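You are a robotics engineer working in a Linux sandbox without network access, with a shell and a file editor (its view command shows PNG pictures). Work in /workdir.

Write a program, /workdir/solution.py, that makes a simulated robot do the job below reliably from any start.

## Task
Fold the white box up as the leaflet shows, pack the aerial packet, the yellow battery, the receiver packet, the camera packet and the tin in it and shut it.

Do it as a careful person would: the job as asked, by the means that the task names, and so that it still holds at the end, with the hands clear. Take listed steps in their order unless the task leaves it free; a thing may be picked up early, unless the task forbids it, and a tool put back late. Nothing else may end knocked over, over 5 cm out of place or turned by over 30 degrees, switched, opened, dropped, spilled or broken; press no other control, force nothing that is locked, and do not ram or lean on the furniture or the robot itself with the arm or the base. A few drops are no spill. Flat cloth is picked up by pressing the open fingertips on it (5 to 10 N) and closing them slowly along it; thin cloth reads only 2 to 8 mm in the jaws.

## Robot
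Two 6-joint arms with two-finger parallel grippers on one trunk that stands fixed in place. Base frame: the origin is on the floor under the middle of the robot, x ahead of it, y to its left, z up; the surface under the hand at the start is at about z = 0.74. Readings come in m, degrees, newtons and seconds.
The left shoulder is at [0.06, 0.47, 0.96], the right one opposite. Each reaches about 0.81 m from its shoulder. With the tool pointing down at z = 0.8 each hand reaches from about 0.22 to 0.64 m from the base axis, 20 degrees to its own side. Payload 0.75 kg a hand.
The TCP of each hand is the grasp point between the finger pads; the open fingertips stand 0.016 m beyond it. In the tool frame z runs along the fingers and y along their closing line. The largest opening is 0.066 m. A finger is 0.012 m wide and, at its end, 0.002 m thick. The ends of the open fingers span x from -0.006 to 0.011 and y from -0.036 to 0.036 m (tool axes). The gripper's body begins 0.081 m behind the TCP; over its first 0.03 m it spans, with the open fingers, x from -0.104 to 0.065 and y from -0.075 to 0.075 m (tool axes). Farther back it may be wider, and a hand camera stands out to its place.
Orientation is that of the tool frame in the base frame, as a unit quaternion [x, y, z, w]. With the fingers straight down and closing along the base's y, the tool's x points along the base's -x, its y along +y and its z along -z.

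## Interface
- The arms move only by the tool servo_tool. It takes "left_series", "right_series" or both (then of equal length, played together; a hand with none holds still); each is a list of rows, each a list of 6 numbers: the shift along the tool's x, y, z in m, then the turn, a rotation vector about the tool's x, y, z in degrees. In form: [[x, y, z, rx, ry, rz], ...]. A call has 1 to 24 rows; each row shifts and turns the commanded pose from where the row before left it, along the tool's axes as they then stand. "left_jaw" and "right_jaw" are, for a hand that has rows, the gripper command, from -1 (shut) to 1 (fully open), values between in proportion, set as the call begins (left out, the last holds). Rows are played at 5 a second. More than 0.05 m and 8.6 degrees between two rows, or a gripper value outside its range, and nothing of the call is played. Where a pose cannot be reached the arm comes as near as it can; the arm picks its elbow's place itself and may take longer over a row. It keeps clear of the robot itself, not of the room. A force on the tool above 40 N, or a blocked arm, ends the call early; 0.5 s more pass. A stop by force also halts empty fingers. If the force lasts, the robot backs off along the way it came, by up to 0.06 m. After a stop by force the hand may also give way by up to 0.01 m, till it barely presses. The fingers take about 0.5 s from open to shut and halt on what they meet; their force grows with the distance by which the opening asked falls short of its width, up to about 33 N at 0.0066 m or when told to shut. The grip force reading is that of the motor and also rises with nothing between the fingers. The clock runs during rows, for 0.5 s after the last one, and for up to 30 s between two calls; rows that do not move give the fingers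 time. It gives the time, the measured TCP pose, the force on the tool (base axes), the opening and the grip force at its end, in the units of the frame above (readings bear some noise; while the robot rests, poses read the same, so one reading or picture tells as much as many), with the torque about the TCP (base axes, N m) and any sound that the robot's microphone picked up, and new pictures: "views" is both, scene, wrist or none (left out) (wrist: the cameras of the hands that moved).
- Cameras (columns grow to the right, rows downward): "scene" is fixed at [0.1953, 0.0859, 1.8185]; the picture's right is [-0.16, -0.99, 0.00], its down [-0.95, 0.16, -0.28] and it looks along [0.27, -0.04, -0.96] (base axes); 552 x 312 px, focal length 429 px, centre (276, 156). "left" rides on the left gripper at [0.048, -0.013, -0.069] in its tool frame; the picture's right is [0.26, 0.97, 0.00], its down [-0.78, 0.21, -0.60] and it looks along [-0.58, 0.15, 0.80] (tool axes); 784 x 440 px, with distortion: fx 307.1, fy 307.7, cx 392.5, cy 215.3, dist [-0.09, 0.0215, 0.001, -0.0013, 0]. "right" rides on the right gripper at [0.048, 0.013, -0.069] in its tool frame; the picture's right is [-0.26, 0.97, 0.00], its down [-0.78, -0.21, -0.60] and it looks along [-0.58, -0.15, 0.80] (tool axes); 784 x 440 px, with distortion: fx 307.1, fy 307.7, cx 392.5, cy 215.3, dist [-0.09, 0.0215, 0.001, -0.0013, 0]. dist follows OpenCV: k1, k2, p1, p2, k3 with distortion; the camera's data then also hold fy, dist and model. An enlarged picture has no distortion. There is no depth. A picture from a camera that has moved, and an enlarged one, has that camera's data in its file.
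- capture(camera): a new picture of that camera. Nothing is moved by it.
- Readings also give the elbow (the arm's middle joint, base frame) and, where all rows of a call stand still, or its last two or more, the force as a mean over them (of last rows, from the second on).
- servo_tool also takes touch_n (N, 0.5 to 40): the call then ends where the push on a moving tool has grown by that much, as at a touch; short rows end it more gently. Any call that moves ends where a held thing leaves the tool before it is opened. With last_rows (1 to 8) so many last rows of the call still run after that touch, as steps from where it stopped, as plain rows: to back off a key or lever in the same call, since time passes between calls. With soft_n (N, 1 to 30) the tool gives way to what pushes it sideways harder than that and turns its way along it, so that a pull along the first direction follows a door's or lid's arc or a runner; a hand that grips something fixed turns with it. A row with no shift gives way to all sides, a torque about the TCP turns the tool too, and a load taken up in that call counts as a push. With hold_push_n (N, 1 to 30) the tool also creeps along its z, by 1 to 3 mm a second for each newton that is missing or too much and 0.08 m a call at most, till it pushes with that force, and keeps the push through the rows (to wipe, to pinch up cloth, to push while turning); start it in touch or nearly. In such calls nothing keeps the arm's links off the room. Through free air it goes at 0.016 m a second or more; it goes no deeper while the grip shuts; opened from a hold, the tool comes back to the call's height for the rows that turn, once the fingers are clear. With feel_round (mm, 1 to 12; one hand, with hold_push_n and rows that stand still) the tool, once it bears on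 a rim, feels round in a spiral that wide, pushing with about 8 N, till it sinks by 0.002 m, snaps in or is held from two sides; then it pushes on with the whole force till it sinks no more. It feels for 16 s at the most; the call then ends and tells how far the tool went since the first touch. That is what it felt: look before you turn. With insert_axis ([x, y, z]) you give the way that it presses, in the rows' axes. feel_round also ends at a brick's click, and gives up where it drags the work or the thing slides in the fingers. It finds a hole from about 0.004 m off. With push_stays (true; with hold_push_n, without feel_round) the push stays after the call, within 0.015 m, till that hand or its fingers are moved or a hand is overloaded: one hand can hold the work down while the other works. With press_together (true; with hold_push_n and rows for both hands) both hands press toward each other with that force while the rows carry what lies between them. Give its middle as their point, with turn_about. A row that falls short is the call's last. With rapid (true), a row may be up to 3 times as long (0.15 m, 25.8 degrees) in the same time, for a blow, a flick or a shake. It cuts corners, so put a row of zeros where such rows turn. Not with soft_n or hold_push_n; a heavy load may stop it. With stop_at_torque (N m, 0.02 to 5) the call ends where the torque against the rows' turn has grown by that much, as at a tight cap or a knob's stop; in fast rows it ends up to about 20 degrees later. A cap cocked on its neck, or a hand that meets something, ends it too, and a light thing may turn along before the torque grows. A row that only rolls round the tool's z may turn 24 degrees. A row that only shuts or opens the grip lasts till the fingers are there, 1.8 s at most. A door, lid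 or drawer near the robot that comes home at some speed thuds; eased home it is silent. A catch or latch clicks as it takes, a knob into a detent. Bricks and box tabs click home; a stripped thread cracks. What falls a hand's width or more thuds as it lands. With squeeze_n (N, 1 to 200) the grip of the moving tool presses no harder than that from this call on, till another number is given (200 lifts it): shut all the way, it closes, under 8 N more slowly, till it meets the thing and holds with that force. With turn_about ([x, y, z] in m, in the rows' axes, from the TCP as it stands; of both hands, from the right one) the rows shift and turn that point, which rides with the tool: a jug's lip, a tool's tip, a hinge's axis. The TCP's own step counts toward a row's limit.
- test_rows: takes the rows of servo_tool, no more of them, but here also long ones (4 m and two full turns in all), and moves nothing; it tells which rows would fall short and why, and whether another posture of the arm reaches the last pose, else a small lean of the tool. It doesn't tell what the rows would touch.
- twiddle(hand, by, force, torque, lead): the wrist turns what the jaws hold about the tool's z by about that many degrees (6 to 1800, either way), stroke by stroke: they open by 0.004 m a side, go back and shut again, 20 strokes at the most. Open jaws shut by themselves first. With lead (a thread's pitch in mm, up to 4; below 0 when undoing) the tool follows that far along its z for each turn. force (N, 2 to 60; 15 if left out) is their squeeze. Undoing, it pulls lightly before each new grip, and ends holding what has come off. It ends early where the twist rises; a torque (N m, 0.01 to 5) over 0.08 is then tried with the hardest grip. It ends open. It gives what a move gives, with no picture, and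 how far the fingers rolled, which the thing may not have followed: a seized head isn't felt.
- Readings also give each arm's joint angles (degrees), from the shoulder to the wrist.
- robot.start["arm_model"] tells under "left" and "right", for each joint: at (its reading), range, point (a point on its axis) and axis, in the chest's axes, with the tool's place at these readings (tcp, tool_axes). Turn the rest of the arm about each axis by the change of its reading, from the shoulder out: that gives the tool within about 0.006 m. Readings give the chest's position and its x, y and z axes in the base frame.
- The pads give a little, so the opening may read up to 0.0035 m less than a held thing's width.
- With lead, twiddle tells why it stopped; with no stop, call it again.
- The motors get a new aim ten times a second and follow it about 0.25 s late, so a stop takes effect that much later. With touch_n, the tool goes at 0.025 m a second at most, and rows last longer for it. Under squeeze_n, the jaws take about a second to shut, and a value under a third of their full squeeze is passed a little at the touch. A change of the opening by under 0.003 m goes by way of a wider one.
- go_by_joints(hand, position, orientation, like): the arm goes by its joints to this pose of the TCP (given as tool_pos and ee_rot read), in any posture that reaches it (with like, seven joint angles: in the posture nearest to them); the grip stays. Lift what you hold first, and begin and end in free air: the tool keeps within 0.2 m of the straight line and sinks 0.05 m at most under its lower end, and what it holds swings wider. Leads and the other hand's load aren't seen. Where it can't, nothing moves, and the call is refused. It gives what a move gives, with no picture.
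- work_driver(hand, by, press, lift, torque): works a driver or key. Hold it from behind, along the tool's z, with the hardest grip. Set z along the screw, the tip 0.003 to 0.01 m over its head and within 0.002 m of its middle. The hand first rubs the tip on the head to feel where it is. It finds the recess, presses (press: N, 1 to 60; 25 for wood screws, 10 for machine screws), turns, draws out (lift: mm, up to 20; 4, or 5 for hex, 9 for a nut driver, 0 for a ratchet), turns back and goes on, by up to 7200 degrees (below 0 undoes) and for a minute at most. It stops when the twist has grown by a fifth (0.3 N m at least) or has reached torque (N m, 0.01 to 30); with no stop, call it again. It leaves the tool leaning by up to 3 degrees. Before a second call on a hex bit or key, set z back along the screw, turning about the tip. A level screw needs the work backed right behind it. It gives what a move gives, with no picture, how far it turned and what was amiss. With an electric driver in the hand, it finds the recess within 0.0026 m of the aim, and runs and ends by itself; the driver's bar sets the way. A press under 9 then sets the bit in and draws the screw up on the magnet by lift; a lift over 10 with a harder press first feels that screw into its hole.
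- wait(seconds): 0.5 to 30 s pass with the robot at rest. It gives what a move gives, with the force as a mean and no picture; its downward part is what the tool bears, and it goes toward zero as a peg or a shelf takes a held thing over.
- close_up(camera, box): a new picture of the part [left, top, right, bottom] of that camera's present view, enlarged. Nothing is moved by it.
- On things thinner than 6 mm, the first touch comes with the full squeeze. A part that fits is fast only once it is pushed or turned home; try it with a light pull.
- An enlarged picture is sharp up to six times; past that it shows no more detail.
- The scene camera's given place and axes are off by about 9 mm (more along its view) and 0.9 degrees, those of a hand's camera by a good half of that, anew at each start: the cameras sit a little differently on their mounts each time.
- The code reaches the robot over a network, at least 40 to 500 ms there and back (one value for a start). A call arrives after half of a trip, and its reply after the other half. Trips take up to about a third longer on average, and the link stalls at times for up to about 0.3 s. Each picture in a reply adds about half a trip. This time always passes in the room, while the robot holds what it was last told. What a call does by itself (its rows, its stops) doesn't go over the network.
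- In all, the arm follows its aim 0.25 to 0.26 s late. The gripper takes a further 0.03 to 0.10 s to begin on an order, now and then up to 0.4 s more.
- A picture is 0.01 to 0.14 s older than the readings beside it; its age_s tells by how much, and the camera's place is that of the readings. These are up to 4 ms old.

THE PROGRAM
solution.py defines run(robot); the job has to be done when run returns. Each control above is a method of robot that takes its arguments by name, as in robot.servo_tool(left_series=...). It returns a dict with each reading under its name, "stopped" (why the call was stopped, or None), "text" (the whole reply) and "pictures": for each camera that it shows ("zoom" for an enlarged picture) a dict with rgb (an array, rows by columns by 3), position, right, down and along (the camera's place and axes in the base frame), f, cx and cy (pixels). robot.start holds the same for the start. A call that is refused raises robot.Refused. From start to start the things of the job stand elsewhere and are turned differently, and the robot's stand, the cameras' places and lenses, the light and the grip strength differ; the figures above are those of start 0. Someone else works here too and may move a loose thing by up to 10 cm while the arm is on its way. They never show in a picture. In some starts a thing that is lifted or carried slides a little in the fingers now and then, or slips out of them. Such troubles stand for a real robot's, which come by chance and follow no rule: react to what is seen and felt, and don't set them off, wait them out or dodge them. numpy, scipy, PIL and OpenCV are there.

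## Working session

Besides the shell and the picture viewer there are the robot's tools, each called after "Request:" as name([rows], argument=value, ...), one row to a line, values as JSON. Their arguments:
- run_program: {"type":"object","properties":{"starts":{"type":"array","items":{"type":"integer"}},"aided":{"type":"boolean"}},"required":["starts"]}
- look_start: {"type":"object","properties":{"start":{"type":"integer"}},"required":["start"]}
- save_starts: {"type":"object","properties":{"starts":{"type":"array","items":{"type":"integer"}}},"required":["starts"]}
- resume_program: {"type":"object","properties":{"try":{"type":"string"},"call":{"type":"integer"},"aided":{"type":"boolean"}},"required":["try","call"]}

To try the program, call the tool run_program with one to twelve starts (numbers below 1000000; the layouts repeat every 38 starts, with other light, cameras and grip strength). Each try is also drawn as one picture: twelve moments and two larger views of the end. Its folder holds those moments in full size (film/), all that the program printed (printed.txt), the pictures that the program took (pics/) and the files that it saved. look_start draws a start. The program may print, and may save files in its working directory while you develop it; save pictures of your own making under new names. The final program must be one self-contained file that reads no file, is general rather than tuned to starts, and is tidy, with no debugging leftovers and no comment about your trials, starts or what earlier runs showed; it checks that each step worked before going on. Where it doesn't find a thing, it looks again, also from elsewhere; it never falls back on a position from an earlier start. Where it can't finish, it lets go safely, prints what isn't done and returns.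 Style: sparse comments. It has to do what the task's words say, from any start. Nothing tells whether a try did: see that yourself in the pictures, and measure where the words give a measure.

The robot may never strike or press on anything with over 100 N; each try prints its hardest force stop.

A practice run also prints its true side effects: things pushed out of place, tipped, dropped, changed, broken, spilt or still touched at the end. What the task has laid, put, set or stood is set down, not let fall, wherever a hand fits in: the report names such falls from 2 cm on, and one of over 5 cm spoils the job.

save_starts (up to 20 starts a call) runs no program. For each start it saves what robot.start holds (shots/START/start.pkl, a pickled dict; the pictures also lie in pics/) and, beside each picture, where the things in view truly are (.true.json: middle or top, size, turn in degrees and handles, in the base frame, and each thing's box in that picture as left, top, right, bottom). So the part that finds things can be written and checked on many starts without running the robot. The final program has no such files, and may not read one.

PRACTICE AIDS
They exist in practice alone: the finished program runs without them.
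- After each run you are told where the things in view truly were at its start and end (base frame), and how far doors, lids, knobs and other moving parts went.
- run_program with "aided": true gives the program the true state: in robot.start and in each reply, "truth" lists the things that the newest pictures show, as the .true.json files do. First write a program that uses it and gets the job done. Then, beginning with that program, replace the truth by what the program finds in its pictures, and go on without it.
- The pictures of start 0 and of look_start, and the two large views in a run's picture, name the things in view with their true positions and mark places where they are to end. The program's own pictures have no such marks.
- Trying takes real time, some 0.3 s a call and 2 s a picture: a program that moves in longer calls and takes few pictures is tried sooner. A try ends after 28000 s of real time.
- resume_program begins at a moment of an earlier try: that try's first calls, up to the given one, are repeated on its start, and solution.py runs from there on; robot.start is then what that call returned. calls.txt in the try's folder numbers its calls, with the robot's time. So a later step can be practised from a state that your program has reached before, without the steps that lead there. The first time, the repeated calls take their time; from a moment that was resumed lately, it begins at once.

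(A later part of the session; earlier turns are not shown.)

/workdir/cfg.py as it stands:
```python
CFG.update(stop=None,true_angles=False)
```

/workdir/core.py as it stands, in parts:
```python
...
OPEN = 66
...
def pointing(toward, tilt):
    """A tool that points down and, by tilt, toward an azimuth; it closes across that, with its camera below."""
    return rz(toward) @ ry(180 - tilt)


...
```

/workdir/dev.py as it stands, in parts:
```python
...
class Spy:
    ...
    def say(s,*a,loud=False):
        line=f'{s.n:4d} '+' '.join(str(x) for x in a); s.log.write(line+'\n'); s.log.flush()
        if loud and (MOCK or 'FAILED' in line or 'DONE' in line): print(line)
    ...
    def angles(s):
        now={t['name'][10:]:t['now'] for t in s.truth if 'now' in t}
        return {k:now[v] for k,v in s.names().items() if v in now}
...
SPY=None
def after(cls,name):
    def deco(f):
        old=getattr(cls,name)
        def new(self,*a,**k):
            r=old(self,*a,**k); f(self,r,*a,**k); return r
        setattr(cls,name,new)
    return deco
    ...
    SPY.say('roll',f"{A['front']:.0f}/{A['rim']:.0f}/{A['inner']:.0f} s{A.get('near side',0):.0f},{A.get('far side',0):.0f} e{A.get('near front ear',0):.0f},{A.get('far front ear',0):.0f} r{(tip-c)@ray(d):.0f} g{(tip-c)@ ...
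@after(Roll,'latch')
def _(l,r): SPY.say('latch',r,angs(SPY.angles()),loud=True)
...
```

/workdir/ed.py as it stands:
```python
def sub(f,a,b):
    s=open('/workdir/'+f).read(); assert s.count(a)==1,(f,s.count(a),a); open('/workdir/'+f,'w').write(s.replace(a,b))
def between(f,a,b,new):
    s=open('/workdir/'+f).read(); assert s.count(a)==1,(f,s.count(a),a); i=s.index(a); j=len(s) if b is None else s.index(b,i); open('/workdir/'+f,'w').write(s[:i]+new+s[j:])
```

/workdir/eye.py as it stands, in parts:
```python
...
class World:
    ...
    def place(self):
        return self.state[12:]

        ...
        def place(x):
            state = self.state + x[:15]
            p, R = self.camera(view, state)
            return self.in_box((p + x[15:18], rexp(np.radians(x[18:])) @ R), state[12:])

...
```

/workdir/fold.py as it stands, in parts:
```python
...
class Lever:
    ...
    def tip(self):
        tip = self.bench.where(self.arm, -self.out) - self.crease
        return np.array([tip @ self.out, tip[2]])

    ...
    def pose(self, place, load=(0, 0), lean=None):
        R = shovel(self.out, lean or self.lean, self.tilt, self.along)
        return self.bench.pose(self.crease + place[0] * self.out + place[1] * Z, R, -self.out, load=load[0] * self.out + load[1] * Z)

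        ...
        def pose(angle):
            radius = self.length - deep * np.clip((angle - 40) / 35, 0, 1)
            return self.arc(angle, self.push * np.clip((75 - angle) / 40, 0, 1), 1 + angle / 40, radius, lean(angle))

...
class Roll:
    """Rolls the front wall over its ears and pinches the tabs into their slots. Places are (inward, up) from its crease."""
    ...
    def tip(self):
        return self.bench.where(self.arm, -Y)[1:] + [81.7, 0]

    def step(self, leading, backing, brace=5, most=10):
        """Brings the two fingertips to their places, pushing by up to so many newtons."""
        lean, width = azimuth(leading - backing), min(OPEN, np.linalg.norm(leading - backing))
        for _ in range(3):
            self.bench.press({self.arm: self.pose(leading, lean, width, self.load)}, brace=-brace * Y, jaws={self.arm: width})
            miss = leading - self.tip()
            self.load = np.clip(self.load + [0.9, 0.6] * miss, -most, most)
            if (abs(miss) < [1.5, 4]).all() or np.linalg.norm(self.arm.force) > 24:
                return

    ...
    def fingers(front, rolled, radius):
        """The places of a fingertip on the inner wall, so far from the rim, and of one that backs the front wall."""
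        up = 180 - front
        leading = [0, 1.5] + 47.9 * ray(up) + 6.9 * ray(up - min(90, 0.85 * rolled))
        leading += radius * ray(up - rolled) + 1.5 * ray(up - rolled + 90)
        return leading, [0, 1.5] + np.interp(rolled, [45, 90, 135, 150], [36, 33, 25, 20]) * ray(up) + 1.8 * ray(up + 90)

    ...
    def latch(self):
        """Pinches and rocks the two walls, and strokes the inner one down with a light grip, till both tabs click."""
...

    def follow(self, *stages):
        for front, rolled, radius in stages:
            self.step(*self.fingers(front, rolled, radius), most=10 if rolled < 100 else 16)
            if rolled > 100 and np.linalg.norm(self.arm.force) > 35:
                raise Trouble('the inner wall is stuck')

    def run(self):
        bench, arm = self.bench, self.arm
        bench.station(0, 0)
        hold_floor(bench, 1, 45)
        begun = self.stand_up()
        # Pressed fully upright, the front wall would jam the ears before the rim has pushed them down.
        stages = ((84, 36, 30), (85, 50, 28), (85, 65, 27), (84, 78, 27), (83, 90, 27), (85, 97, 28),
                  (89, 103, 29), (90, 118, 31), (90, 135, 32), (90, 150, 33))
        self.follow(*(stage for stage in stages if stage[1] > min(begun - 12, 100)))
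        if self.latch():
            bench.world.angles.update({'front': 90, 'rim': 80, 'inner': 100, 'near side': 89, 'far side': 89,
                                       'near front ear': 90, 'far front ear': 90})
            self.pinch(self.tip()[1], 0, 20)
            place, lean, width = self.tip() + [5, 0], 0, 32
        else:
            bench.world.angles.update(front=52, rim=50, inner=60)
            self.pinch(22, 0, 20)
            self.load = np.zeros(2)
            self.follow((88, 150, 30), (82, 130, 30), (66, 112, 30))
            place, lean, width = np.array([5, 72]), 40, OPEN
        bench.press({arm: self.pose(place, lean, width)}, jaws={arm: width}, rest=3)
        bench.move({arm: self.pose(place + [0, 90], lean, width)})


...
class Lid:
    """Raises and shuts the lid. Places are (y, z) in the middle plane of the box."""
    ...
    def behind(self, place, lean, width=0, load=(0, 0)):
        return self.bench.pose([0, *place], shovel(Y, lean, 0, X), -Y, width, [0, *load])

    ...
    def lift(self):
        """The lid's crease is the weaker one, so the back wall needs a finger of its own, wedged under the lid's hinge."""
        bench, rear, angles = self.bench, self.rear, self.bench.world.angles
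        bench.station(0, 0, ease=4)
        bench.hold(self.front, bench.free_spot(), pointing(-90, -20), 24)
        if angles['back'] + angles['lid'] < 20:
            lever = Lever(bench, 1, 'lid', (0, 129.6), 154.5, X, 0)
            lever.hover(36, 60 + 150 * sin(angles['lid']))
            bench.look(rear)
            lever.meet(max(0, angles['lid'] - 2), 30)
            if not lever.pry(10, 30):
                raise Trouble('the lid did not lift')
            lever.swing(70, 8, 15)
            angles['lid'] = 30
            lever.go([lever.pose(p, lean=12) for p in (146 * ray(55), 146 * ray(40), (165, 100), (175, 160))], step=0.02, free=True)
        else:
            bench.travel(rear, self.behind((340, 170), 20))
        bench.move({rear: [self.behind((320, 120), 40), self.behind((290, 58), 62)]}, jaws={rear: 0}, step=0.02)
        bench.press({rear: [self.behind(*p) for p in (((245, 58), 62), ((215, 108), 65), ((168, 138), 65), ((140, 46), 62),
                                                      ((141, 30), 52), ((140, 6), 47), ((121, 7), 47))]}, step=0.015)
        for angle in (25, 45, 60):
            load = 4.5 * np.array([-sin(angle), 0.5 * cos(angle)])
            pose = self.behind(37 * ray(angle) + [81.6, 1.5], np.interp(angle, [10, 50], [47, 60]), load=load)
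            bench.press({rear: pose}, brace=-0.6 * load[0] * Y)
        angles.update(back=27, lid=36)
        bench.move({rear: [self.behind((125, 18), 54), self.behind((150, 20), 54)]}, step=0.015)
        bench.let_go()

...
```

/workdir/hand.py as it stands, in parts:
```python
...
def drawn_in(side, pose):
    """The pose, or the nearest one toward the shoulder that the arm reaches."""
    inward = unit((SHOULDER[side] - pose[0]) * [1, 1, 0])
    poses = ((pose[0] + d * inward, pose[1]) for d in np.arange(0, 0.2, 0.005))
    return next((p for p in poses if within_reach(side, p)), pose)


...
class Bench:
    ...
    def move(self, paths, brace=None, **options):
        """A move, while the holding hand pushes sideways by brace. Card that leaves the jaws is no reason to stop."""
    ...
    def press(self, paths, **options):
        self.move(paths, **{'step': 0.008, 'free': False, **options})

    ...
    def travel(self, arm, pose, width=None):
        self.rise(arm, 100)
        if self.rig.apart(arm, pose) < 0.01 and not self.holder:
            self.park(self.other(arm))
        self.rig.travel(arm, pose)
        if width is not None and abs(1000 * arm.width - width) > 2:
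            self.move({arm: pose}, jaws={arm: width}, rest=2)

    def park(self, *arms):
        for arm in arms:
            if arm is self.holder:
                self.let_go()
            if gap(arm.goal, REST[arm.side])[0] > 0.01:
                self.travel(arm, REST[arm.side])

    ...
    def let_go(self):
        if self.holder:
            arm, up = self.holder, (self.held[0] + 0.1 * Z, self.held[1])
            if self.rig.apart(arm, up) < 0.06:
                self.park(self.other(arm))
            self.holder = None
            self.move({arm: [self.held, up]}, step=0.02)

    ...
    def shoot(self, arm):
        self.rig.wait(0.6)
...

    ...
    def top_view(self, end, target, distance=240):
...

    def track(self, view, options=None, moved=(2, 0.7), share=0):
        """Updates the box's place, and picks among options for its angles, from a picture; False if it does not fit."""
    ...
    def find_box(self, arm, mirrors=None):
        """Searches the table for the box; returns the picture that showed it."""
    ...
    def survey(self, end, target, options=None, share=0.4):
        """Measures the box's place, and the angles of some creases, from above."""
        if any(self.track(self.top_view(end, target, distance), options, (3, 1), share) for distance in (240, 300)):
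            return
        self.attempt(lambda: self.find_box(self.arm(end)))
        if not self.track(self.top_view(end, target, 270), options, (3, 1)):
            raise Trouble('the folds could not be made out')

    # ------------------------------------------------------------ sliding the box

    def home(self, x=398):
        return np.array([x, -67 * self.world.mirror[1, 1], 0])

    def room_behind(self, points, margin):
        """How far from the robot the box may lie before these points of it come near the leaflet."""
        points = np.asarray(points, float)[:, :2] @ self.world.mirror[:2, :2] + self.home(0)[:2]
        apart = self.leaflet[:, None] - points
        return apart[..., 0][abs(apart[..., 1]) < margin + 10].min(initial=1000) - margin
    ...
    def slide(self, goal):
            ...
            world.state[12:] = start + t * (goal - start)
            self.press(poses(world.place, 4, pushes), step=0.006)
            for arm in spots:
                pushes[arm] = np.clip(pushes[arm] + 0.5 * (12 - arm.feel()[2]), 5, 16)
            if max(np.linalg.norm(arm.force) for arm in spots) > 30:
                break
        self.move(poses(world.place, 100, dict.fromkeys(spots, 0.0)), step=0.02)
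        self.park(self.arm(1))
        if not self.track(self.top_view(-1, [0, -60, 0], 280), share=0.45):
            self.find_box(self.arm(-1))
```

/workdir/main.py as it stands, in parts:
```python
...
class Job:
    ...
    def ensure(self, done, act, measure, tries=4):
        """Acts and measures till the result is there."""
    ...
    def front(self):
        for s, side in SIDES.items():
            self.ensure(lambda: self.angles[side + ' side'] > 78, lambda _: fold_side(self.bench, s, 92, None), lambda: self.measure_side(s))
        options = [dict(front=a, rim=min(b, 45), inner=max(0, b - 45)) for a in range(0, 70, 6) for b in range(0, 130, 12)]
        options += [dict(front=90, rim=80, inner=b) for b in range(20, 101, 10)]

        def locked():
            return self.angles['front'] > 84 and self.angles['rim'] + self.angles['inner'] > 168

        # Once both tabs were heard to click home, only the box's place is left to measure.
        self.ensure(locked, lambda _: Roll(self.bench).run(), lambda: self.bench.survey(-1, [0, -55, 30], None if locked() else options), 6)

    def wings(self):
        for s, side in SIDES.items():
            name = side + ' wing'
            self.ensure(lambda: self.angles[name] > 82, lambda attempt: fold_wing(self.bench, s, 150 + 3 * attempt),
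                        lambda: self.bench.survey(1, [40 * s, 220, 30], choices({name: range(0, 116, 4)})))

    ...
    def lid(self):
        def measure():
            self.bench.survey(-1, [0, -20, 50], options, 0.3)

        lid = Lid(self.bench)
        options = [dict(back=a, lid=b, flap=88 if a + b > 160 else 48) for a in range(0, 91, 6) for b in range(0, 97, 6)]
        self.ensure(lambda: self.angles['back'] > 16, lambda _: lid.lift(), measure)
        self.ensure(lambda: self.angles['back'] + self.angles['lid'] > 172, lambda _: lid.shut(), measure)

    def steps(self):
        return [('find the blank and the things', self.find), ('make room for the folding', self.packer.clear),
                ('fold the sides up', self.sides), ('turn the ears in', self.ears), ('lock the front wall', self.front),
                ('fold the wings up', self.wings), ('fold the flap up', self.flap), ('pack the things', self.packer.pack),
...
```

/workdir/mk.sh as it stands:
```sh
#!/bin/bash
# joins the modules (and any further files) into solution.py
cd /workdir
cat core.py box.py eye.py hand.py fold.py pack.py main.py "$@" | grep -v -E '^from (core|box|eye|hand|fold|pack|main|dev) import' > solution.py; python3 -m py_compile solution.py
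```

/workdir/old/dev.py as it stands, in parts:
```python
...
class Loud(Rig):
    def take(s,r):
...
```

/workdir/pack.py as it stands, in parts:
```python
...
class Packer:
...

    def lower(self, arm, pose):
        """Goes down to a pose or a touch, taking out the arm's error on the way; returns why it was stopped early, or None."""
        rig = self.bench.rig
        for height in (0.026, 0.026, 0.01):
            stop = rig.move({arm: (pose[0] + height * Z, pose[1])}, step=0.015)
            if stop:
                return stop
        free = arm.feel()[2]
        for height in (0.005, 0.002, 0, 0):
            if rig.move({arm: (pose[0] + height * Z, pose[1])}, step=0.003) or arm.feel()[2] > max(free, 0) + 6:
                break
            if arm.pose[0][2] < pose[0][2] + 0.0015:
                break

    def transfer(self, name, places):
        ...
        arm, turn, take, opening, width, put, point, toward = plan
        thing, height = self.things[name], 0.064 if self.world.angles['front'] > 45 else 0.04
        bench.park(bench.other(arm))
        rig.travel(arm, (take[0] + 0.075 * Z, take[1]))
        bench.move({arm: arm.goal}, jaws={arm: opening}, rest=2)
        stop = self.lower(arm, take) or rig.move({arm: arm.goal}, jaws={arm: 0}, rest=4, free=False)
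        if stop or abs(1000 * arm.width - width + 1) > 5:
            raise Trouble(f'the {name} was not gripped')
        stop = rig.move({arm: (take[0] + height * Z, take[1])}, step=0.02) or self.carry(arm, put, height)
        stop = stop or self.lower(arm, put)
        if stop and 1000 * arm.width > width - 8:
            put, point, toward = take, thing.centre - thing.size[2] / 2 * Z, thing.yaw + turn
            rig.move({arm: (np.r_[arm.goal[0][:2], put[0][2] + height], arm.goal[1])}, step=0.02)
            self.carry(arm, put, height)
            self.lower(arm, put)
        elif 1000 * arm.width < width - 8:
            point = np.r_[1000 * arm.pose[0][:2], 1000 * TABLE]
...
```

```bash
cd /workdir; cp fold.py old/fold_062.py; python3 - <<'E'
from ed import *
# roll
sub('fold.py','''    def step(self, leading, backing, brace=5, most=10):
        """Brings the two fingertips to their places, pushing by up to so many newtons."""
''','''    def step(self, leading, backing, brace=5, most=10, inward=10):
        """Brings the two fingertips to their places, pushing by up to so many newtons."""
''')
sub('fold.py','''        for _ in range(3):
            self.bench.press({self.arm: self.pose(leading, lean, width, self.load)}, brace=-brace * Y, jaws={self.arm: width})
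            miss = leading - self.tip()
            self.load = np.clip(self.load + [0.9, 0.6] * miss, -most, most)
''','''        for _ in range(3):
            self.load = np.clip(self.load, -most, [inward, most])
            self.bench.press({self.arm: self.pose(leading, lean, width, self.load)}, brace=-brace * Y, jaws={self.arm: width})
            miss = leading - self.tip()
            self.load += [0.9, 0.6] * miss
''')
between('fold.py','    def follow(self, *stages):','            if rolled > 100 and np','''    def follow(self, *stages):
        for front, rolled, radius in stages:
            self.step(*self.fingers(front, rolled, radius), most=10 if rolled < 105 else 16, inward=np.interp(rolled, [70, 76, 100, 135], [3, 1, 1, 10]))
''')
between('fold.py','        # Pressed fully upright','        if self.latch():','''        radius = 26
        if begun < 80:
            self.follow(*(stage for stage in ((84, 36, 30), (85, 50, 28), (85, 65, 27), (84, 75, 26)) if stage[1] > begun - 12))
            radius = np.clip(np.linalg.norm(self.tip() - [1, 49.4]) - 6.9, 17, 29)
        # Pressed against the sides, the front wall would jam them before the rim has pushed the ears down.
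        stages = (86.5, 77), (85.5, 87), (85.5, 95), (86.5, 101), (88, 109), (89, 121), (90, 135), (90, 150)
        self.follow(*((front, rolled, np.interp(rolled, [101, 150], [radius, 33])) for front, rolled in stages if rolled > min(begun - 12, 100)))
''')
# lid
sub('fold.py',"angles['lid'] = 30","angles['lid'] = 22")
sub('fold.py',"self.behind((320, 120), 40), self.behind((290, 58), 62)]","self.behind((320, 120), 40), self.behind((300, 40), 57)]")
sub('fold.py',"(((245, 58), 62), ((215, 108), 65), ((168, 138), 65), ((140, 46), 62),\n                                                      ((141, 30), 52),","(((263, 30), 57), ((252, 60), 62), ((215, 108), 65), ((168, 138), 65),\n                                                      ((140, 46), 62), ((141, 30), 52),")
# inside view
sub('hand.py','''    # ------------------------------------------------------------ sliding the box
''','''    def locate(self):
        """Measures the box's place. Once the front wall stands it is seen from within: from without, its foot and rim look alike."""
        arm = self.arm(-1)
        if self.world.angles['front'] > 84:
            self.travel(arm, drawn_in(arm.side, self.pose([0, -50, 130], pointing(-90, -20))), OPEN)
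            view = self.shoot(arm)
        else:
            view = self.top_view(-1, [0, -60, 0], 280)
        if not self.track(view, moved=(5, 1.5), share=0.4):
            self.find_box(arm)

    # ------------------------------------------------------------ sliding the box
''')
sub('hand.py','''        if not self.track(self.top_view(-1, [0, -60, 0], 280), share=0.45):
            self.find_box(self.arm(-1))
''','''        self.locate()
''')
between('main.py',"        # Once both tabs were heard","    def wings",'''        def measure():
            # Once both tabs were heard to click home, only the box's place is left to measure.
            if not locked():
                return self.bench.survey(-1, [0, -55, 30], options)
            self.bench.let_go()
            self.bench.park(self.bench.arm(1))
            self.bench.locate()

        self.ensure(locked, lambda _: Roll(self.bench).run(), measure, 6)

''')
sub('main.py','''        lid = Lid(self.bench)
''','''        def measure_open():
            self.bench.locate()
            measure()

        lid = Lid(self.bench)
''')
sub('main.py',"lambda _: lid.lift(), measure)","lambda _: lid.lift(), measure_open)")
# stretched arm
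sub('pack.py','''    def lower(self, arm, pose):
''','''    def reach(self, arm, pose, step):
        """A straight move. In a stretched arm the joints' own friction may read as a push, so there a stop is not final."""
        for _ in range(4):
            stop = self.bench.rig.move({arm: pose}, step=step)
            if not stop or 'force' not in stop or arm.joints[2] > 48:
                break
        return stop

    def lower(self, arm, pose):
''')
sub('pack.py',"stop = rig.move({arm: (pose[0] + height * Z, pose[1])}, step=0.015)","stop = self.reach(arm, (pose[0] + height * Z, pose[1]), 0.015)")
sub('pack.py',"stop = rig.move({arm: (take[0] + height * Z, take[1])}, step=0.02) or self.carry","stop = self.reach(arm, (take[0] + height * Z, take[1]), 0.02) or self.carry")
sub('dev.py',"@after(Roll,'latch')","@after(Bench,'locate')\ndef _(b,r): SPY.say('locate',b.world.place)\n@after(Roll,'latch')")
E
sed -n 1,104p mock.py | cut -c1-220 | head -60
```

```text
"""dry run on a kinematic stand-in, vision bypassed: python3 mock.py START... [-v]"""
import types,sys,json,io,contextlib
import dev
from dev import *
dev.MOCK=True; CFG.update(stop=None,first=None,true_angles=False)
class Refused(Exception): pass
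LEAF={26:525}
def layout(n):
    T={}
    for c in ('left','right','scene'): T.update({t['name']:t for t in json.load(open(f'/workdir/shots/{n}/pics/000_{c}.true.json'))['things']})
    T.update(json.load(open('/workdir/extra.json')).get(str(n),{}))
    return T
class Mock:
    Refused=Refused
    def __init__(s,n):
        s.start=pickle.load(open(f'/workdir/shots/{n}/start.pkl','rb')); s.T=layout(n); s.num=n; s.seen=set()
        s.a={h:types.SimpleNamespace(pose=Arm(h,s.start).pose,q=Arm(h,s.start).q,width=0.066) for h in SIGN}; s.t=0; s.n=0; s.pics=0
    def rep(s):
        r=dict(s.start); s.n+=1; r['t']=s.t; r['stopped']=None; r['text']='t:'
        for h,a in s.a.items():
            r[h+'_tool_pos']=list(a.pose[0]); r[h+'_ee_rot']=list(Rotation.from_matrix(a.pose[1]).as_quat()); r[h+'_joint angles']=list(np.insert(a.q,2,0)); r[h+'_width']=a.width
        return r
    def chk(s,h):
        a=s.a[h]; q=inverse(h,a.pose,a.q); w=[]
        if q is None: w.append('unreachable')
        else:
            if (q<LIMITS[:,0]+2).any() or (q>LIMITS[:,1]-2).any(): w.append(f'limit {I(q)}')
            if abs(q-a.q).max()>35 and s.servo: w.append(f'singular {I(q)}')
            if q[2]<31: w.append(f'stretched {q[2]:.0f}')
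            a.q=q
        B={k:hull(k,x.pose,x.width) for k,x in s.a.items()}; c=clearance(B['left'],B['right'])
        if c<0.008: w.append(f'hands {c*1000:.0f}')
        b=B[h][:8]
        if (b[:,2]-b[:,3]).min()<TABLE+0.003: w.append('table')
        bb=B[h]; d=np.hypot(np.maximum(bb[:,0]-0.175,0),np.maximum(bb[:,2]-0.835,0))-bb[:,3]
        if d.min()<0.006: w.append(f'platform {d.min()*1000:.0f}')
        if not w: return
        where=[f'{f.name}:{f.lineno}' for f in traceback.extract_stack() if f.filename.split('/')[-1] in('fold.py','pack.py','hand.py') and f.name not in('move','press','go','<lambda>')][-3:]
        key=(tuple(where),h,tuple(x.split()[0] for x in w))
        if key not in s.seen: sys.stderr.write(f'  {s.num}: call {s.n} {h} {w} {where}\n')
        s.seen.add(key)
    def servo_tool(s,**k):
        s.servo=True; n=0
        for i in range(24):
            for h,a in s.a.items():
                rows=k.get(h+'_series') or []
                if h+'_jaw' in k:
                    a.width=0.033*(k[h+'_jaw']+1)
                    f=[f for f,_ in traceback.walk_stack(None) if f.f_code.co_name=='transfer' and 'width' in f.f_locals] if a.width<0.001 and i==0 else []
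                    if f: a.width=f[0].f_locals['width']/1000; k.pop(h+'_jaw')
                if i<len(rows):
                    n=i+1; r=np.array(rows[i]); assert np.linalg.norm(r[:3])<=0.05 and np.linalg.norm(r[3:])<=8.6
                    a.pose=(a.pose[0]+a.pose[1]@r[:3],a.pose[1]@rexp(np.radians(r[3:]))); s.chk(h)
        s.t+=.8+.2*n
        return s.rep()
    def go_by_joints(s,hand,position,orientation,like=None):
        s.servo=False; a=s.a[hand]; a.pose=(np.array(position),Rotation.from_quat(orientation).as_matrix()); a.q=inverse(hand,a.pose) if inverse(hand,a.pose) is not None else a.q; s.chk(hand); s.t+=2; return s.rep()
    def wait(s,seconds): s.t+=seconds; return s.rep()
    def capture(s,camera): s.pics+=1; return s.rep()
Arm.lag=lambda s,q,h:np.zeros(6); Arm.STIFFNESS=np.full(6,1e9); Arm.feel=lambda s,p=None:-s.load
```

```bash
cd /workdir; python3 - <<'E'
from ed import *
sub('main.py',"            self.bench.let_go()\n            self.bench.park(self.bench.arm(1))","            self.bench.park(self.bench.arm(1))")
E
sed -n 60,104p mock.py | cut -c1-200; time python3 mock.py 0 24 28 2>&1 | tail -30 | cut -c1-200
```

```text
Arm.lag=lambda s,q,h:np.zeros(6); Arm.STIFFNESS=np.full(6,1e9); Arm.feel=lambda s,p=None:-s.load
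Spy.save=lambda s,w:None
def fit(w,view,doubt=None,angles=None,guess=None,skip=()):
    a={**w.angles,**(angles or {})}
    return types.SimpleNamespace(good=True,share=1,count=100,change=np.zeros(21),cover=np.eye(21),angles=a,free=[],spread={k:1 for k in NAMES})
World.fit=fit
def scan(w,view,names,*a,**k):
    f=fit(w,view)
    for k in names[0]:
        if f.angles[k]>45 or k in('inner','rim') and f.angles['front']>45: f.angles[k]={'front':90,'rim':80,'inner':100,'flap':52,'back':88,'lid':92}.get(k,85)
    return f
_scan=World.scan
World.scan=scan
def search(w,view):
    if M.found: return w.place.copy()
    b=M.T['white box']; return np.array([b['centre'][0]*1000,b['centre'][1]*1000,(b['yaw']+90)%180-90])
World.search=search
_fb=Bench.find_box
def fb(b,arm,mirrors=None):
    v=_fb(b,arm,[np.diag([1.,-1 if M.num in(24,30) else 1,1])]); M.found=True; return v
Bench.find_box=fb
def adj(b,v): b.world.mounts[v.side]=given_mount(v.side); b.world.clearest[v.side]=48; b.world.tints[v.side]=0
Bench.adjust_camera=adj
def foot(w,v):
    x=max([LEAF.get(M.num,590)]+[t['centre'][0]*1000+60 for k,t in M.T.items() if k in SIZES and -0.22<t['centre'][1]<0.16])
    return np.array([(x,y) for y in range(-200,120,4)],float)
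World.leaflet_foot=foot
def spot(w,view):
    out={}; pose=w.camera(view)
    for k in SIZES:
        if k in w.things: t=w.things[k]
        elif k in M.T: t=Thing(k,np.array(M.T[k]['centre'])*1000,M.T[k]['yaw'],SIZES[k])
        else: print('no truth for',k); t=Thing(k,(400,450 if k in list(SIZES)[::2][:2] or 'cam' in k else -450,751),0,SIZES[k])
        if view.shows(view.project(t.corners(),pose)).all() and ((t.corners()-pose[0])@pose[1][:,2]>0).all(): out[k]=t
    return out
World.spot_things=spot
Packer.check=lambda s:None
_latch=Roll.latch
Roll.latch=lambda s:_latch(s) or True
if __name__=='__main__':
    os.makedirs('/tmp/mock',exist_ok=True); os.chdir('/tmp/mock')
    for n in [int(a) for a in sys.argv[1:] if a.isdigit()]:
        M=Mock(n); M.found=False; buf=io.StringIO(); t0=time.time()
        with contextlib.redirect_stdout(sys.stdout if '-v' in sys.argv else buf): dev.run(M)
        print(n,'calls',M.n,'time',round(M.t),'pictures',M.pics,f'cpu {time.time()-t0:.0f}',[l[:150] for l in buf.getvalue().split('\n') if 'FAILED' in l or 'again' in l or 'no truth' in l][:4],'trans
0 calls 684 time 1018 pictures 53 cpu 7 [] transfers 6
24 calls 718 time 1061 pictures 56 cpu 7 ['no truth for tin', 'no truth for tin'] transfers 7
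28 calls 688 time 1026 pictures 53 cpu 7 [] transfers 6
real	0m21.872s
user	0m21.506s
sys	0m0.450s
```

```bash
cd /workdir; ./mk.sh dev.py
```

```text
(no output)
```

Request:
run_program(starts=[4,15,17,27,28,29,32,34,36,37,18,22], aided=true)

```text
start 4: the program ran to its end; ended at 1143 s after 814 calls; force stops 1, the hardest at 40 N; side effects: none; picture: runs/063_start4/film.png
truly, at the start (base frame, m): white box middle [0.39, -0.062, 0.741], turned 30.0 degrees; aerial packet middle [0.468, 0.285, 0.751], turned 86.0 degrees; white box inside top [0.389, -0.061, 0.743], turned 30.0 degrees; yellow battery middle [0.448, -0.33, 0.75], turned -164.0 degrees; receiver packet middle [0.296, 0.417, 0.75], turned -54.0 degrees; camera packet middle [0.442, 0.44, 0.751], turned 147.0 degrees; tin middle [0.609, -0.253, 0.751], turned -76.0 degrees; white box right lid wing middle [0.384, 0.177, 0.741], turned to 0.0 degrees (shut 90.0, open 0.0); white box left side middle [0.282, -0.126, 0.741], turned to 0.0 degrees (shut 90.0, open 0.0); white box right back ear middle [0.445, 0.092, 0.741], turned to 0.0 degrees (shut 90.0, open 0.0); white box lid middle [0.286, 0.116, 0.741], turned to -0.0 degrees (shut 90.0, open 0.0); white box front wall middle [0.444, -0.153, 0.741], turned to -0.0 degrees (shut 90.0, open 0.0); white box left front ear middle [0.336, -0.218, 0.741], turned to -0.0 degrees (shut 90.0, open 0.0); white box back wall middle [0.337, 0.029, 0.741], turned to -0.0 degrees (shut 90.0, open 0.0); white box lid flap middle [0.237, 0.199, 0.741], turned to 0.0 degrees (shut 90.0, open 0.0); white box left back ear middle [0.229, -0.035, 0.741], turned to 0.0 degrees (shut 90.0, open 0.0)
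truly, at the end (base frame, m): white box middle [0.41, -0.074, 0.741], turned -4.0 degrees; white box inside top [0.41, -0.072, 0.743], turned -4.0 degrees; tin middle [0.467, -0.032, 0.754], turned -5.0 degrees; white box wall top middle [0.405, -0.152, 0.79], turned to 81.7 degrees (shut 90.0, open 0.0); white box front wall middle [0.405, -0.156, 0.766], turned to 89.5 degrees (shut 90.0, open 0.0); white box inner wall middle [0.405, -0.149, 0.767], turned to 97.8 degrees (shut 90.0, open 0.0); white box lid flap middle [0.406, -0.144, 0.764], turned to 85.3 degrees (shut 90.0, open 0.0); white box lid middle [0.41, -0.067, 0.787], turned to 94.0 degrees (shut 90.0, open 0.0); white box left side middle [0.308, -0.068, 0.766], turned to 89.5 degrees (shut 90.0, open 0.0); white box right lid wing middle [0.506, -0.076, 0.768], turned to 92.7 degrees (shut 90.0, open 0.0); white box right side middle [0.511, -0.08, 0.766], turned to 89.5 degrees (shut 90.0, open 0.0); white box back wall middle [0.415, 0.008, 0.766], turned to 88.0 degrees (shut 90.0, open 0.0); white box right back ear middle [0.489, -0.001, 0.766], turned to 90.3 degrees (shut 90.0, open 0.0); leaflet middle [0.754, 0.075, 0.873], turned -88.0 degrees
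truly, parts that move: white box right lid wing turns from 90 (shut) to 0 (open) degrees: 0 at the start, 0 to 159 on the way, 92.7 at the end; white box left side turns from 90 (shut) to 0 (open) degrees: 0 at the start, 0 to 142.2 on the way, 89.5 at the end; white box right back ear turns from 90 (shut) to 0 (open) degrees: 0 at the start, -26.6 to 164 on the way, 90.3 at the end; white box lid turns from 90 (shut) to 0 (open) degrees: -0 at the start, -0.3 to 94 on the way, 94 at the end; white box front wall turns from 90 (shut) to 0 (open) degrees: -0 at the start, -0.1 to 90.8 on the way, 89.5 at the end; white box left front ear turns from 90 (shut) to 0 (open) degrees: -0 at the start, -16.9 to 159.9 on the way, 89.6 at the end; white box back wall turns from 90 (shut) to 0 (open) degrees: -0 at the start, -0.1 to 90.6 on the way, 88 at the end; white box lid flap turns from 90 (shut) to 0 (open) degrees: 0 at the start, -0.1 to 110.8 on the way, 85.3 at the end
 813 DONE t=1141

start 15: the program ran to its end; ended at 1272 s after 909 calls; force stops 0; side effects: none; picture: runs/063_start15/film.png
truly, at the start (base frame, m): white box middle [0.437, -0.12, 0.741], turned 28.0 degrees; aerial packet middle [0.347, 0.349, 0.751], turned -1.0 degrees; white box inside top [0.436, -0.118, 0.743], turned 28.0 degrees; yellow battery middle [0.391, -0.36, 0.75], turned -28.0 degrees; receiver packet middle [0.605, 0.168, 0.75], turned -102.0 degrees; camera packet middle [0.676, 0.132, 0.751], turned -112.0 degrees; tin middle [0.5, -0.49, 0.751], turned -134.0 degrees; white box left side middle [0.325, -0.178, 0.741], turned to 0.0 degrees (shut 90.0, open 0.0); white box left front ear middle [0.375, -0.273, 0.741], turned to -0.0 degrees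 (shut 90.0, open 0.0); white box front wall middle [0.486, -0.214, 0.741], turned to -0.0 degrees (shut 90.0, open 0.0); white box wall top middle [0.499, -0.238, 0.741], turned to -0.0 degrees (shut 90.0, open 0.0); white box left back ear middle [0.277, -0.085, 0.741], turned to 0.0 degrees (shut 90.0, open 0.0); white box inner wall middle [0.511, -0.262, 0.741], turned to -0.0 degrees (shut 90.0, open 0.0); white box back wall middle [0.388, -0.026, 0.741], turned to -0.0 degrees (shut 90.0, open 0.0); white box right side middle [0.548, -0.062, 0.741], turned to 0.0 degrees (shut 90.0, open 0.0); white box right front ear middle [0.598, -0.157, 0.741], turned to -0.0 degrees (shut 90.0, open 0.0)
truly, at the end (base frame, m): white box middle [0.411, -0.072, 0.741], turned -4.0 degrees; white box inside top [0.411, -0.07, 0.743], turned -4.0 degrees; tin middle [0.468, -0.035, 0.754], turned -51.0 degrees; white box wall top middle [0.406, -0.15, 0.79], turned to 82.5 degrees (shut 90.0, open 0.0); white box front wall middle [0.406, -0.153, 0.766], turned to 89.4 degrees (shut 90.0, open 0.0); white box inner wall middle [0.406, -0.146, 0.767], turned to 96.6 degrees (shut 90.0, open 0.0); white box lid flap middle [0.407, -0.142, 0.764], turned to 85.4 degrees (shut 90.0, open 0.0); white box lid middle [0.411, -0.065, 0.787], turned to 94.4 degrees (shut 90.0, open 0.0); white box left side middle [0.309, -0.065, 0.766], turned to 89.5 degrees (shut 90.0, open 0.0); white box right lid wing middle [0.507, -0.073, 0.768], turned to 92.2 degrees (shut 90.0, open 0.0); white box right side middle [0.512, -0.078, 0.766], turned to 89.5 degrees (shut 90.0, open 0.0); white box back wall middle [0.416, 0.011, 0.766], turned to 87.8 degrees (shut 90.0, open 0.0);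 white box right back ear middle [0.49, 0.002, 0.766], turned to 90.0 degrees (shut 90.0, open 0.0); leaflet middle [0.724, -0.166, 0.873], turned -94.0 degrees
truly, parts that move: white box left side turns from 90 (shut) to 0 (open) degrees: 0 at the start, 0 to 143.3 on the way, 89.5 at the end; white box left front ear turns from 90 (shut) to 0 (open) degrees: -0 at the start, -20 to 161.4 on the way, 89.6 at the end; white box front wall turns from 90 (shut) to 0 (open) degrees: -0 at the start, -0 to 91 on the way, 89.4 at the end; white box wall top turns from 90 (shut) to 0 (open) degrees: -0 at the start, -0.5 to 98.8 on the way, 82.5 at the end; white box left back ear turns from 90 (shut) to 0 (open) degrees: 0 at the start, -20 to 163.7 on the way, 90 at the end; white box inner wall turns from 90 (shut) to 0 (open) degrees: -0 at the start, -0.3 to 110.7 on the way, 96.6 at the end; white box back wall turns from 90 (shut) to 0 (open) degrees: -0 at the start, -0.1 to 90.6 on the way, 87.8 at the end; white box right side turns from 90 (shut) to 0 (open) degrees: 0 at the start, 0 to 144.4 on the way, 89.5 at the end
 908 DONE t=1270

start 17: the program ran to its end; ended at 1428 s after 1060 calls; force stops 0; side effects: none; picture: runs/063_start17/film.png
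truly, at the start (base frame, m): white box middle [0.401, -0.033, 0.741], turned 17.0 degrees; aerial packet middle [0.53, 0.205, 0.751], turned -103.0 degrees; white box inside top [0.4, -0.031, 0.743], turned 17.0 degrees; yellow battery middle [0.348, -0.341, 0.75], turned 91.0 degrees; receiver packet middle [0.438, 0.323, 0.75], turned 155.0 degrees; camera packet middle [0.329, 0.418, 0.751], turned -21.0 degrees; tin middle [0.37, -0.447, 0.751], turned -77.0 degrees; white box lid middle [0.34, 0.164, 0.741], turned to 0.0 degrees (shut 90.0, open 0.0); white box back wall middle [0.369, 0.068, 0.741], turned to -0.0 degrees (shut 90.0, open 0.0); white box left lid wing middle [0.228, 0.133, 0.741], turned to 0.0 degrees (shut 90.0, open 0.0); white box left front ear middle [0.313, -0.173, 0.741], turned to -0.0 degrees (shut 90.0, open 0.0); white box lid flap middle [0.311, 0.256, 0.741], turned to 0.0 degrees (shut 90.0, open 0.0); white box left back ear middle [0.25, 0.03, 0.741], turned to 0.0 degrees (shut 90.0, open 0.0); white box right lid wing middle [0.449, 0.201, 0.741], turned to 0.0 degrees (shut 90.0, open 0.0); white box left side middle [0.281, -0.07, 0.741], turned to 0.0 degrees (shut 90.0, open 0.0); white box front wall middle [0.432, -0.134, 0.741], turned to -0.0 degrees (shut 90.0, open 0.0)
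truly, at the end (base frame, m): white box middle [0.405, -0.062, 0.741], turned -1.0 degrees; white box inside top [0.405, -0.06, 0.743], turned -1.0 degrees; white box wall top middle [0.404, -0.14, 0.79], turned to 82.9 degrees (shut 90.0, open 0.0); white box front wall middle [0.404, -0.144, 0.766], turned to 89.4 degrees (shut 90.0, open 0.0); white box inner wall middle [0.404, -0.137, 0.767], turned to 96.2 degrees (shut 90.0, open 0.0); white box lid flap middle [0.404, -0.132, 0.763], turned to 84.8 degrees (shut 90.0, open 0.0); white box lid middle [0.405, -0.055, 0.786], turned to 94.9 degrees (shut 90.0, open 0.0); white box left side middle [0.304, -0.06, 0.766], turned to 89.6 degrees (shut 90.0, open 0.0); white box right lid wing middle [0.501, -0.059, 0.768], turned to 94.4 degrees (shut 90.0, open 0.0); white box right side middle [0.507, -0.064, 0.766], turned to 89.6 degrees (shut 90.0, open 0.0); white box back wall middle [0.407, 0.021, 0.766], turned to 87.6 degrees (shut 90.0, open 0.0); white box right back ear middle [0.481, 0.015, 0.766], turned to 89.8 degrees (shut 90.0, open 0.0); leaflet middle [0.725, -0.07, 0.873], turned -81.0 degrees; parcel middle [0.743, 0.38, 0.815], turned -86.0 degrees
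truly, parts that move: white box lid turns from 90 (shut) to 0 (open) degrees: 0 at the start, -0.3 to 94.9 on the way, 94.9 at the end; white box back wall turns from 90 (shut) to 0 (open) degrees: -0 at the start, -0.1 to 90.6 on the way, 87.6 at the end; white box left lid wing turns from 90 (shut) to 0 (open) degrees: 0 at the start, 0 to 155.8 on the way, 90.7 at the end; white box left front ear turns from 90 (shut) to 0 (open) degrees: -0 at the start, -15.3 to 160.5 on the way, 89.6 at the end; white box lid flap turns from 90 (shut) to 0 (open) degrees: 0 at the start, -0.1 to 111.4 on the way, 84.8 at the end; white box left back ear turns from 90 (shut) to 0 (open) degrees: 0 at the start, -15.2 to 162.3 on the way, 89.3 at the end; white box right lid wing turns from 90 (shut) to 0 (open) degrees: 0 at the start, 0 to 162.2 on the way, 94.4 at the end; white box left side turns from 90 (shut) to 0 (open) degrees: 0 at the start, 0 to 141.8 on the way, 89.6 at the end
1059 DONE t=1426

start 27: the program ran to its end; ended at 1364 s after 894 calls; force stops 0; side effects: none; picture: runs/063_start27/film.png
truly, at the start (base frame, m): white box middle [0.393, -0.039, 0.741], turned 4.0 degrees; aerial packet middle [0.479, 0.329, 0.751], turned 104.0 degrees; white box inside top [0.393, -0.037, 0.743], turned 4.0 degrees; yellow battery middle [0.448, -0.387, 0.75], turned -67.0 degrees; receiver packet middle [0.333, 0.532, 0.75], turned -108.0 degrees; camera packet middle [0.462, 0.424, 0.751], turned -20.0 degrees; tin middle [0.296, -0.329, 0.751], turned -160.0 degrees; white box lid middle [0.378, 0.167, 0.741], turned to 0.0 degrees (shut 90.0, open 0.0); white box lid flap middle [0.371, 0.263, 0.741], turned to 0.0 degrees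 (shut 90.0, open 0.0); white box left front ear middle [0.275, -0.155, 0.741], turned to -0.0 degrees (shut 90.0, open 0.0); white box front wall middle [0.4, -0.144, 0.741], turned to -0.0 degrees (shut 90.0, open 0.0); white box left lid wing middle [0.263, 0.162, 0.741], turned to 0.0 degrees (shut 90.0, open 0.0); white box wall top middle [0.402, -0.171, 0.741], turned to -0.0 degrees (shut 90.0, open 0.0); white box left side middle [0.268, -0.048, 0.741], turned to 0.0 degrees (shut 90.0, open 0.0); white box right lid wing middle [0.493, 0.179, 0.741], turned to 0.0 degrees (shut 90.0, open 0.0); white box inner wall middle [0.404, -0.198, 0.741], turned to -0.0 degrees (shut 90.0, open 0.0)
truly, at the end (base frame, m): white box middle [0.413, -0.072, 0.741], turned -2.0 degrees; white box inside top [0.413, -0.07, 0.743], turned -2.0 degrees; tin middle [0.47, -0.03, 0.754], turned -47.0 degrees; white box wall top middle [0.41, -0.15, 0.79], turned to 80.2 degrees (shut 90.0, open 0.0); white box front wall middle [0.41, -0.154, 0.766], turned to 89.5 degrees (shut 90.0, open 0.0); white box inner wall middle [0.41, -0.147, 0.767], turned to 98.8 degrees (shut 90.0, open 0.0); white box lid flap middle [0.41, -0.142, 0.763], turned to 84.9 degrees (shut 90.0, open 0.0); white box lid middle [0.413, -0.065, 0.786], turned to 94.9 degrees (shut 90.0, open 0.0); white box left side middle [0.311, -0.069, 0.766], turned to 89.7 degrees (shut 90.0, open 0.0); white box right lid wing middle [0.509, -0.07, 0.768], turned to 93.3 degrees (shut 90.0, open 0.0); white box right side middle [0.514, -0.075, 0.766], turned to 89.7 degrees (shut 90.0, open 0.0); white box back wall middle [0.415, 0.011, 0.766], turned to 87.6 degrees (shut 90.0, open 0.0); white box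 right back ear middle [0.49, 0.004, 0.766], turned to 89.8 degrees (shut 90.0, open 0.0)
truly, parts that move: white box lid turns from 90 (shut) to 0 (open) degrees: 0 at the start, -0.2 to 94.9 on the way, 94.9 at the end; white box lid flap turns from 90 (shut) to 0 (open) degrees: 0 at the start, -0.1 to 110.8 on the way, 84.9 at the end; white box left front ear turns from 90 (shut) to 0 (open) degrees: -0 at the start, -20.8 to 161 on the way, 89.6 at the end; white box front wall turns from 90 (shut) to 0 (open) degrees: -0 at the start, -0.1 to 91.2 on the way, 89.5 at the end; white box left lid wing turns from 90 (shut) to 0 (open) degrees: 0 at the start, 0 to 158.7 on the way, 92.7 at the end; white box wall top turns from 90 (shut) to 0 (open) degrees: -0 at the start, -0.1 to 99 on the way, 80.2 at the end; white box left side turns from 90 (shut) to 0 (open) degrees: 0 at the start, 0 to 143.5 on the way, 89.7 at the end; white box right lid wing turns from 90 (shut) to 0 (open) degrees: 0 at the start, 0 to 160 on the way, 93.3 at the end
 893 DONE t=1362

start 28: the program ran to its end; ended at 2346 s after 1703 calls; force stops 2, the hardest at 43 N; side effects: ship aerial was dropped, not set down; aerial packet was let fall 5 cm into its place; picture: runs/063_start28/film.png
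truly, at the start (base frame, m): white box middle [0.385, 0.031, 0.741], turned 26.0 degrees; aerial packet middle [0.695, 0.252, 0.751], turned -23.0 degrees; white box inside top [0.384, 0.032, 0.743], turned 26.0 degrees; yellow battery middle [0.336, -0.283, 0.75], turned 81.0 degrees; receiver packet middle [0.488, 0.345, 0.75], turned -115.0 degrees; camera packet middle [0.368, 0.457, 0.751], turned 69.0 degrees; tin middle [0.551, -0.391, 0.751], turned -18.0 degrees; white box inner wall middle [0.455, -0.113, 0.741], turned to -0.0 degrees (shut 90.0, open 0.0); white box left front ear middle [0.319, -0.121, 0.741], turned to -0.0 degrees (shut 90.0, open 0.0); white box wall top middle [0.443, -0.089, 0.741], turned to -0.0 degrees (shut 90.0, open 0.0); white box front wall middle [0.431, -0.065, 0.741], turned to -0.0 degrees (shut 90.0, open 0.0); white box left side middle [0.272, -0.024, 0.741], turned to 0.0 degrees (shut 90.0, open 0.0); white box right front ear middle [0.545, -0.011, 0.741], turned to -0.0 degrees (shut 90.0, open 0.0); white box back wall middle [0.339, 0.126, 0.741], turned to -0.0 degrees (shut 90.0, open 0.0); white box lid middle [0.295, 0.217, 0.741], turned to -0.0 degrees (shut 90.0, open 0.0); white box left back ear middle [0.226, 0.071, 0.741], turned to 0.0 degrees (shut 90.0, open 0.0)
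truly, at the end (base frame, m): white box middle [0.304, -0.085, 0.741], turned 1.0 degrees; aerial packet middle [0.343, -0.113, 0.755], turned -132.0 degrees; white box inside top [0.304, -0.083, 0.743], turned 1.0 degrees; yellow battery middle [0.459, -0.089, 0.75], turned 90.0 degrees; receiver packet middle [0.348, -0.093, 0.786], turned 88.0 degrees; camera packet middle [0.358, -0.029, 0.754], turned -90.0 degrees; tin middle [0.46, -0.023, 0.751], turned 23.0 degrees; white box wall top middle [0.306, -0.163, 0.79], turned to 82.3 degrees (shut 90.0, open 0.0); white box lid flap middle [0.299, 0.211, 0.757], turned to 50.2 degrees (shut 90.0, open 0.0); white box front wall middle [0.306, -0.166, 0.766], turned to 89.5 degrees (shut 90.0, open 0.0); white box inner wall middle [0.306, -0.159, 0.767], turned to 96.8 degrees (shut 90.0, open 0.0); white box right lid wing middle [0.396, 0.126, 0.76], turned to 93.4 degrees (shut 90.0, open 0.0); leaflet middle [0.582, -0.266, 0.873], turned -92.0 degrees; white box right side middle [0.406, -0.083, 0.766], turned to 89.6 degrees (shut 90.0, open 0.0); white box lid middle [0.3, 0.122, 0.742], turned to -0.1 degrees (shut 90.0, open 0.0); white box left lid wing middle [0.204, 0.123, 0.76], turned to 91.8 degrees (shut 90.0, open 0.0)
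truly, parts that move: white box inner wall turns from 90 (shut) to 0 (open) degrees: -0 at the start, -0.7 to 111.2 on the way, 96.8 at the end; white box left front ear turns from 90 (shut) to 0 (open) degrees: -0 at the start, -23.7 to 161.6 on the way, 89.6 at the end; white box wall top turns from 90 (shut) to 0 (open) degrees: -0 at the start, -0.8 to 98.5 on the way, 82.3 at the end; white box front wall turns from 90 (shut) to 0 (open) degrees: -0 at the start, -0 to 90.9 on the way, 89.5 at the end; white box left side turns from 90 (shut) to 0 (open) degrees: 0 at the start, 0 to 144.6 on the way, 91.6 at the end; white box right front ear turns from 90 (shut) to 0 (open) degrees: -0 at the start, -23.8 to 160.2 on the way, 89.6 at the end; white box back wall turns from 90 (shut) to 0 (open) degrees: -0 at the start, -1.2 to 1.3 on the way, 0 at the end; white box lid turns from 90 (shut) to 0 (open) degrees: -0 at the start, -0.3 to 0.1 on the way, -0.1 at the end
 761   TRACK FAILED
 764   TRACK FAILED
 770   TRACK FAILED
 773   TRACK FAILED
 784   TRACK FAILED
 787   TRACK FAILED
 798   TRACK FAILED
 801   TRACK FAILED
 812   TRACK FAILED
 815   TRACK FAILED
 843   TRACK FAILED
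 846   TRACK FAILED
 890   TRACK FAILED
 920   TRACK FAILED
 925   TRACK FAILED
 945   TRACK FAILED
 948   TRACK FAILED
 955   TRACK FAILED
 958   TRACK FAILED
 964   TRACK FAILED
 967   TRACK FAILED
 973   TRACK FAILED
 976   TRACK FAILED
 982   TRACK FAILED
 985   TRACK FAILED
1026   TRACK FAILED
1054   TRACK FAILED
1058   TRACK FAILED
1072   TRACK FAILED
1093   TRACK FAILED
1096   TRACK FAILED
1102   TRACK FAILED
1105   TRACK FAILED
1108   TRACK FAILED
1111   TRACK FAILED
1126   TRACK FAILED
1131   TRACK FAILED
1145   TRACK FAILED
1159   TRACK FAILED
1162   TRACK FAILED
1229   TRACK FAILED
1233   TRACK FAILED
1254   TRACK FAILED
1258   TRACK FAILED
1281   TRACK FAILED
1284   TRACK FAILED
1287   TRACK FAILED
1290   TRACK FAILED
1321   TRACK FAILED
1348   TRACK FAILED
1352   TRACK FAILED
1355   TRACK FAILED
1423   TRACK FAILED
1426   TRACK FAILED
1494   TRACK FAILED
1497   TRACK FAILED
1565   TRACK FAILED
1568   TRACK FAILED
1636   TRACK FAILED
1639   TRACK FAILED
1702 FAILED Trouble('not all things could be packed') pack:1887 < run:2133

start 29: the program ran to its end; ended at 1185 s after 862 calls; force stops 0; side effects: none; picture: runs/063_start29/film.png
truly, at the start (base frame, m): white box middle [0.326, -0.074, 0.741], turned 7.0 degrees; aerial packet middle [0.465, 0.239, 0.751], turned 109.0 degrees; white box inside top [0.325, -0.072, 0.743], turned 7.0 degrees; yellow battery middle [0.373, -0.46, 0.75], turned 61.0 degrees; camera packet middle [0.318, 0.398, 0.751], turned 165.0 degrees; tin middle [0.526, -0.271, 0.751], turned -91.0 degrees; white box right lid wing middle [0.417, 0.147, 0.741], turned to 0.0 degrees (shut 90.0, open 0.0); white box lid middle [0.302, 0.131, 0.741], turned to 0.0 degrees (shut 90.0, open 0.0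); white box lid flap middle [0.291, 0.226, 0.741], turned to 0.0 degrees (shut 90.0, open 0.0); white box right back ear middle [0.438, 0.045, 0.741], turned to 0.0 degrees (shut 90.0, open 0.0); white box back wall middle [0.314, 0.031, 0.741], turned to -0.0 degrees (shut 90.0, open 0.0); white box front wall middle [0.338, -0.179, 0.741], turned to -0.0 degrees (shut 90.0, open 0.0); white box right side middle [0.45, -0.06, 0.741], turned to 0.0 degrees (shut 90.0, open 0.0); white box wall top middle [0.341, -0.206, 0.741], turned to -0.0 degrees (shut 90.0, open 0.0); white box left lid wing middle [0.187, 0.121, 0.741], turned to 0.0 degrees (shut 90.0, open 0.0); white box right front ear middle [0.463, -0.167, 0.741], turned to -0.0 degrees (shut 90.0, open 0.0)
truly, at the end (base frame, m): white box middle [0.405, -0.064, 0.741], turned -2.0 degrees; white box inside top [0.405, -0.062, 0.743], turned -2.0 degrees; tin middle [0.462, -0.025, 0.754], turned -43.0 degrees; white box wall top middle [0.403, -0.142, 0.79], turned to 80.7 degrees (shut 90.0, open 0.0); white box front wall middle [0.403, -0.146, 0.766], turned to 89.5 degrees (shut 90.0, open 0.0); white box inner wall middle [0.403, -0.139, 0.767], turned to 98.3 degrees (shut 90.0, open 0.0); white box lid flap middle [0.403, -0.134, 0.763], turned to 85.0 degrees (shut 90.0, open 0.0); white box lid middle [0.406, -0.057, 0.786], turned to 94.8 degrees (shut 90.0, open 0.0); white box left side middle [0.304, -0.061, 0.766], turned to 89.6 degrees (shut 90.0, open 0.0); white box left lid wing middle [0.308, -0.056, 0.768], turned to 89.6 degrees (shut 90.0, open 0.0); white box right lid wing middle [0.502, -0.062, 0.768], turned to 92.2 degrees (shut 90.0, open 0.0); white box right side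 middle [0.507, -0.067, 0.766], turned to 89.6 degrees (shut 90.0, open 0.0); white box back wall middle [0.408, 0.019, 0.766], turned to 87.7 degrees (shut 90.0, open 0.0); white box right back ear middle [0.482, 0.012, 0.766], turned to 90.0 degrees (shut 90.0, open 0.0); leaflet middle [0.662, -0.01, 0.873], turned -91.0 degrees; parcel middle [0.743, 0.43, 0.815], turned -86.0 degrees
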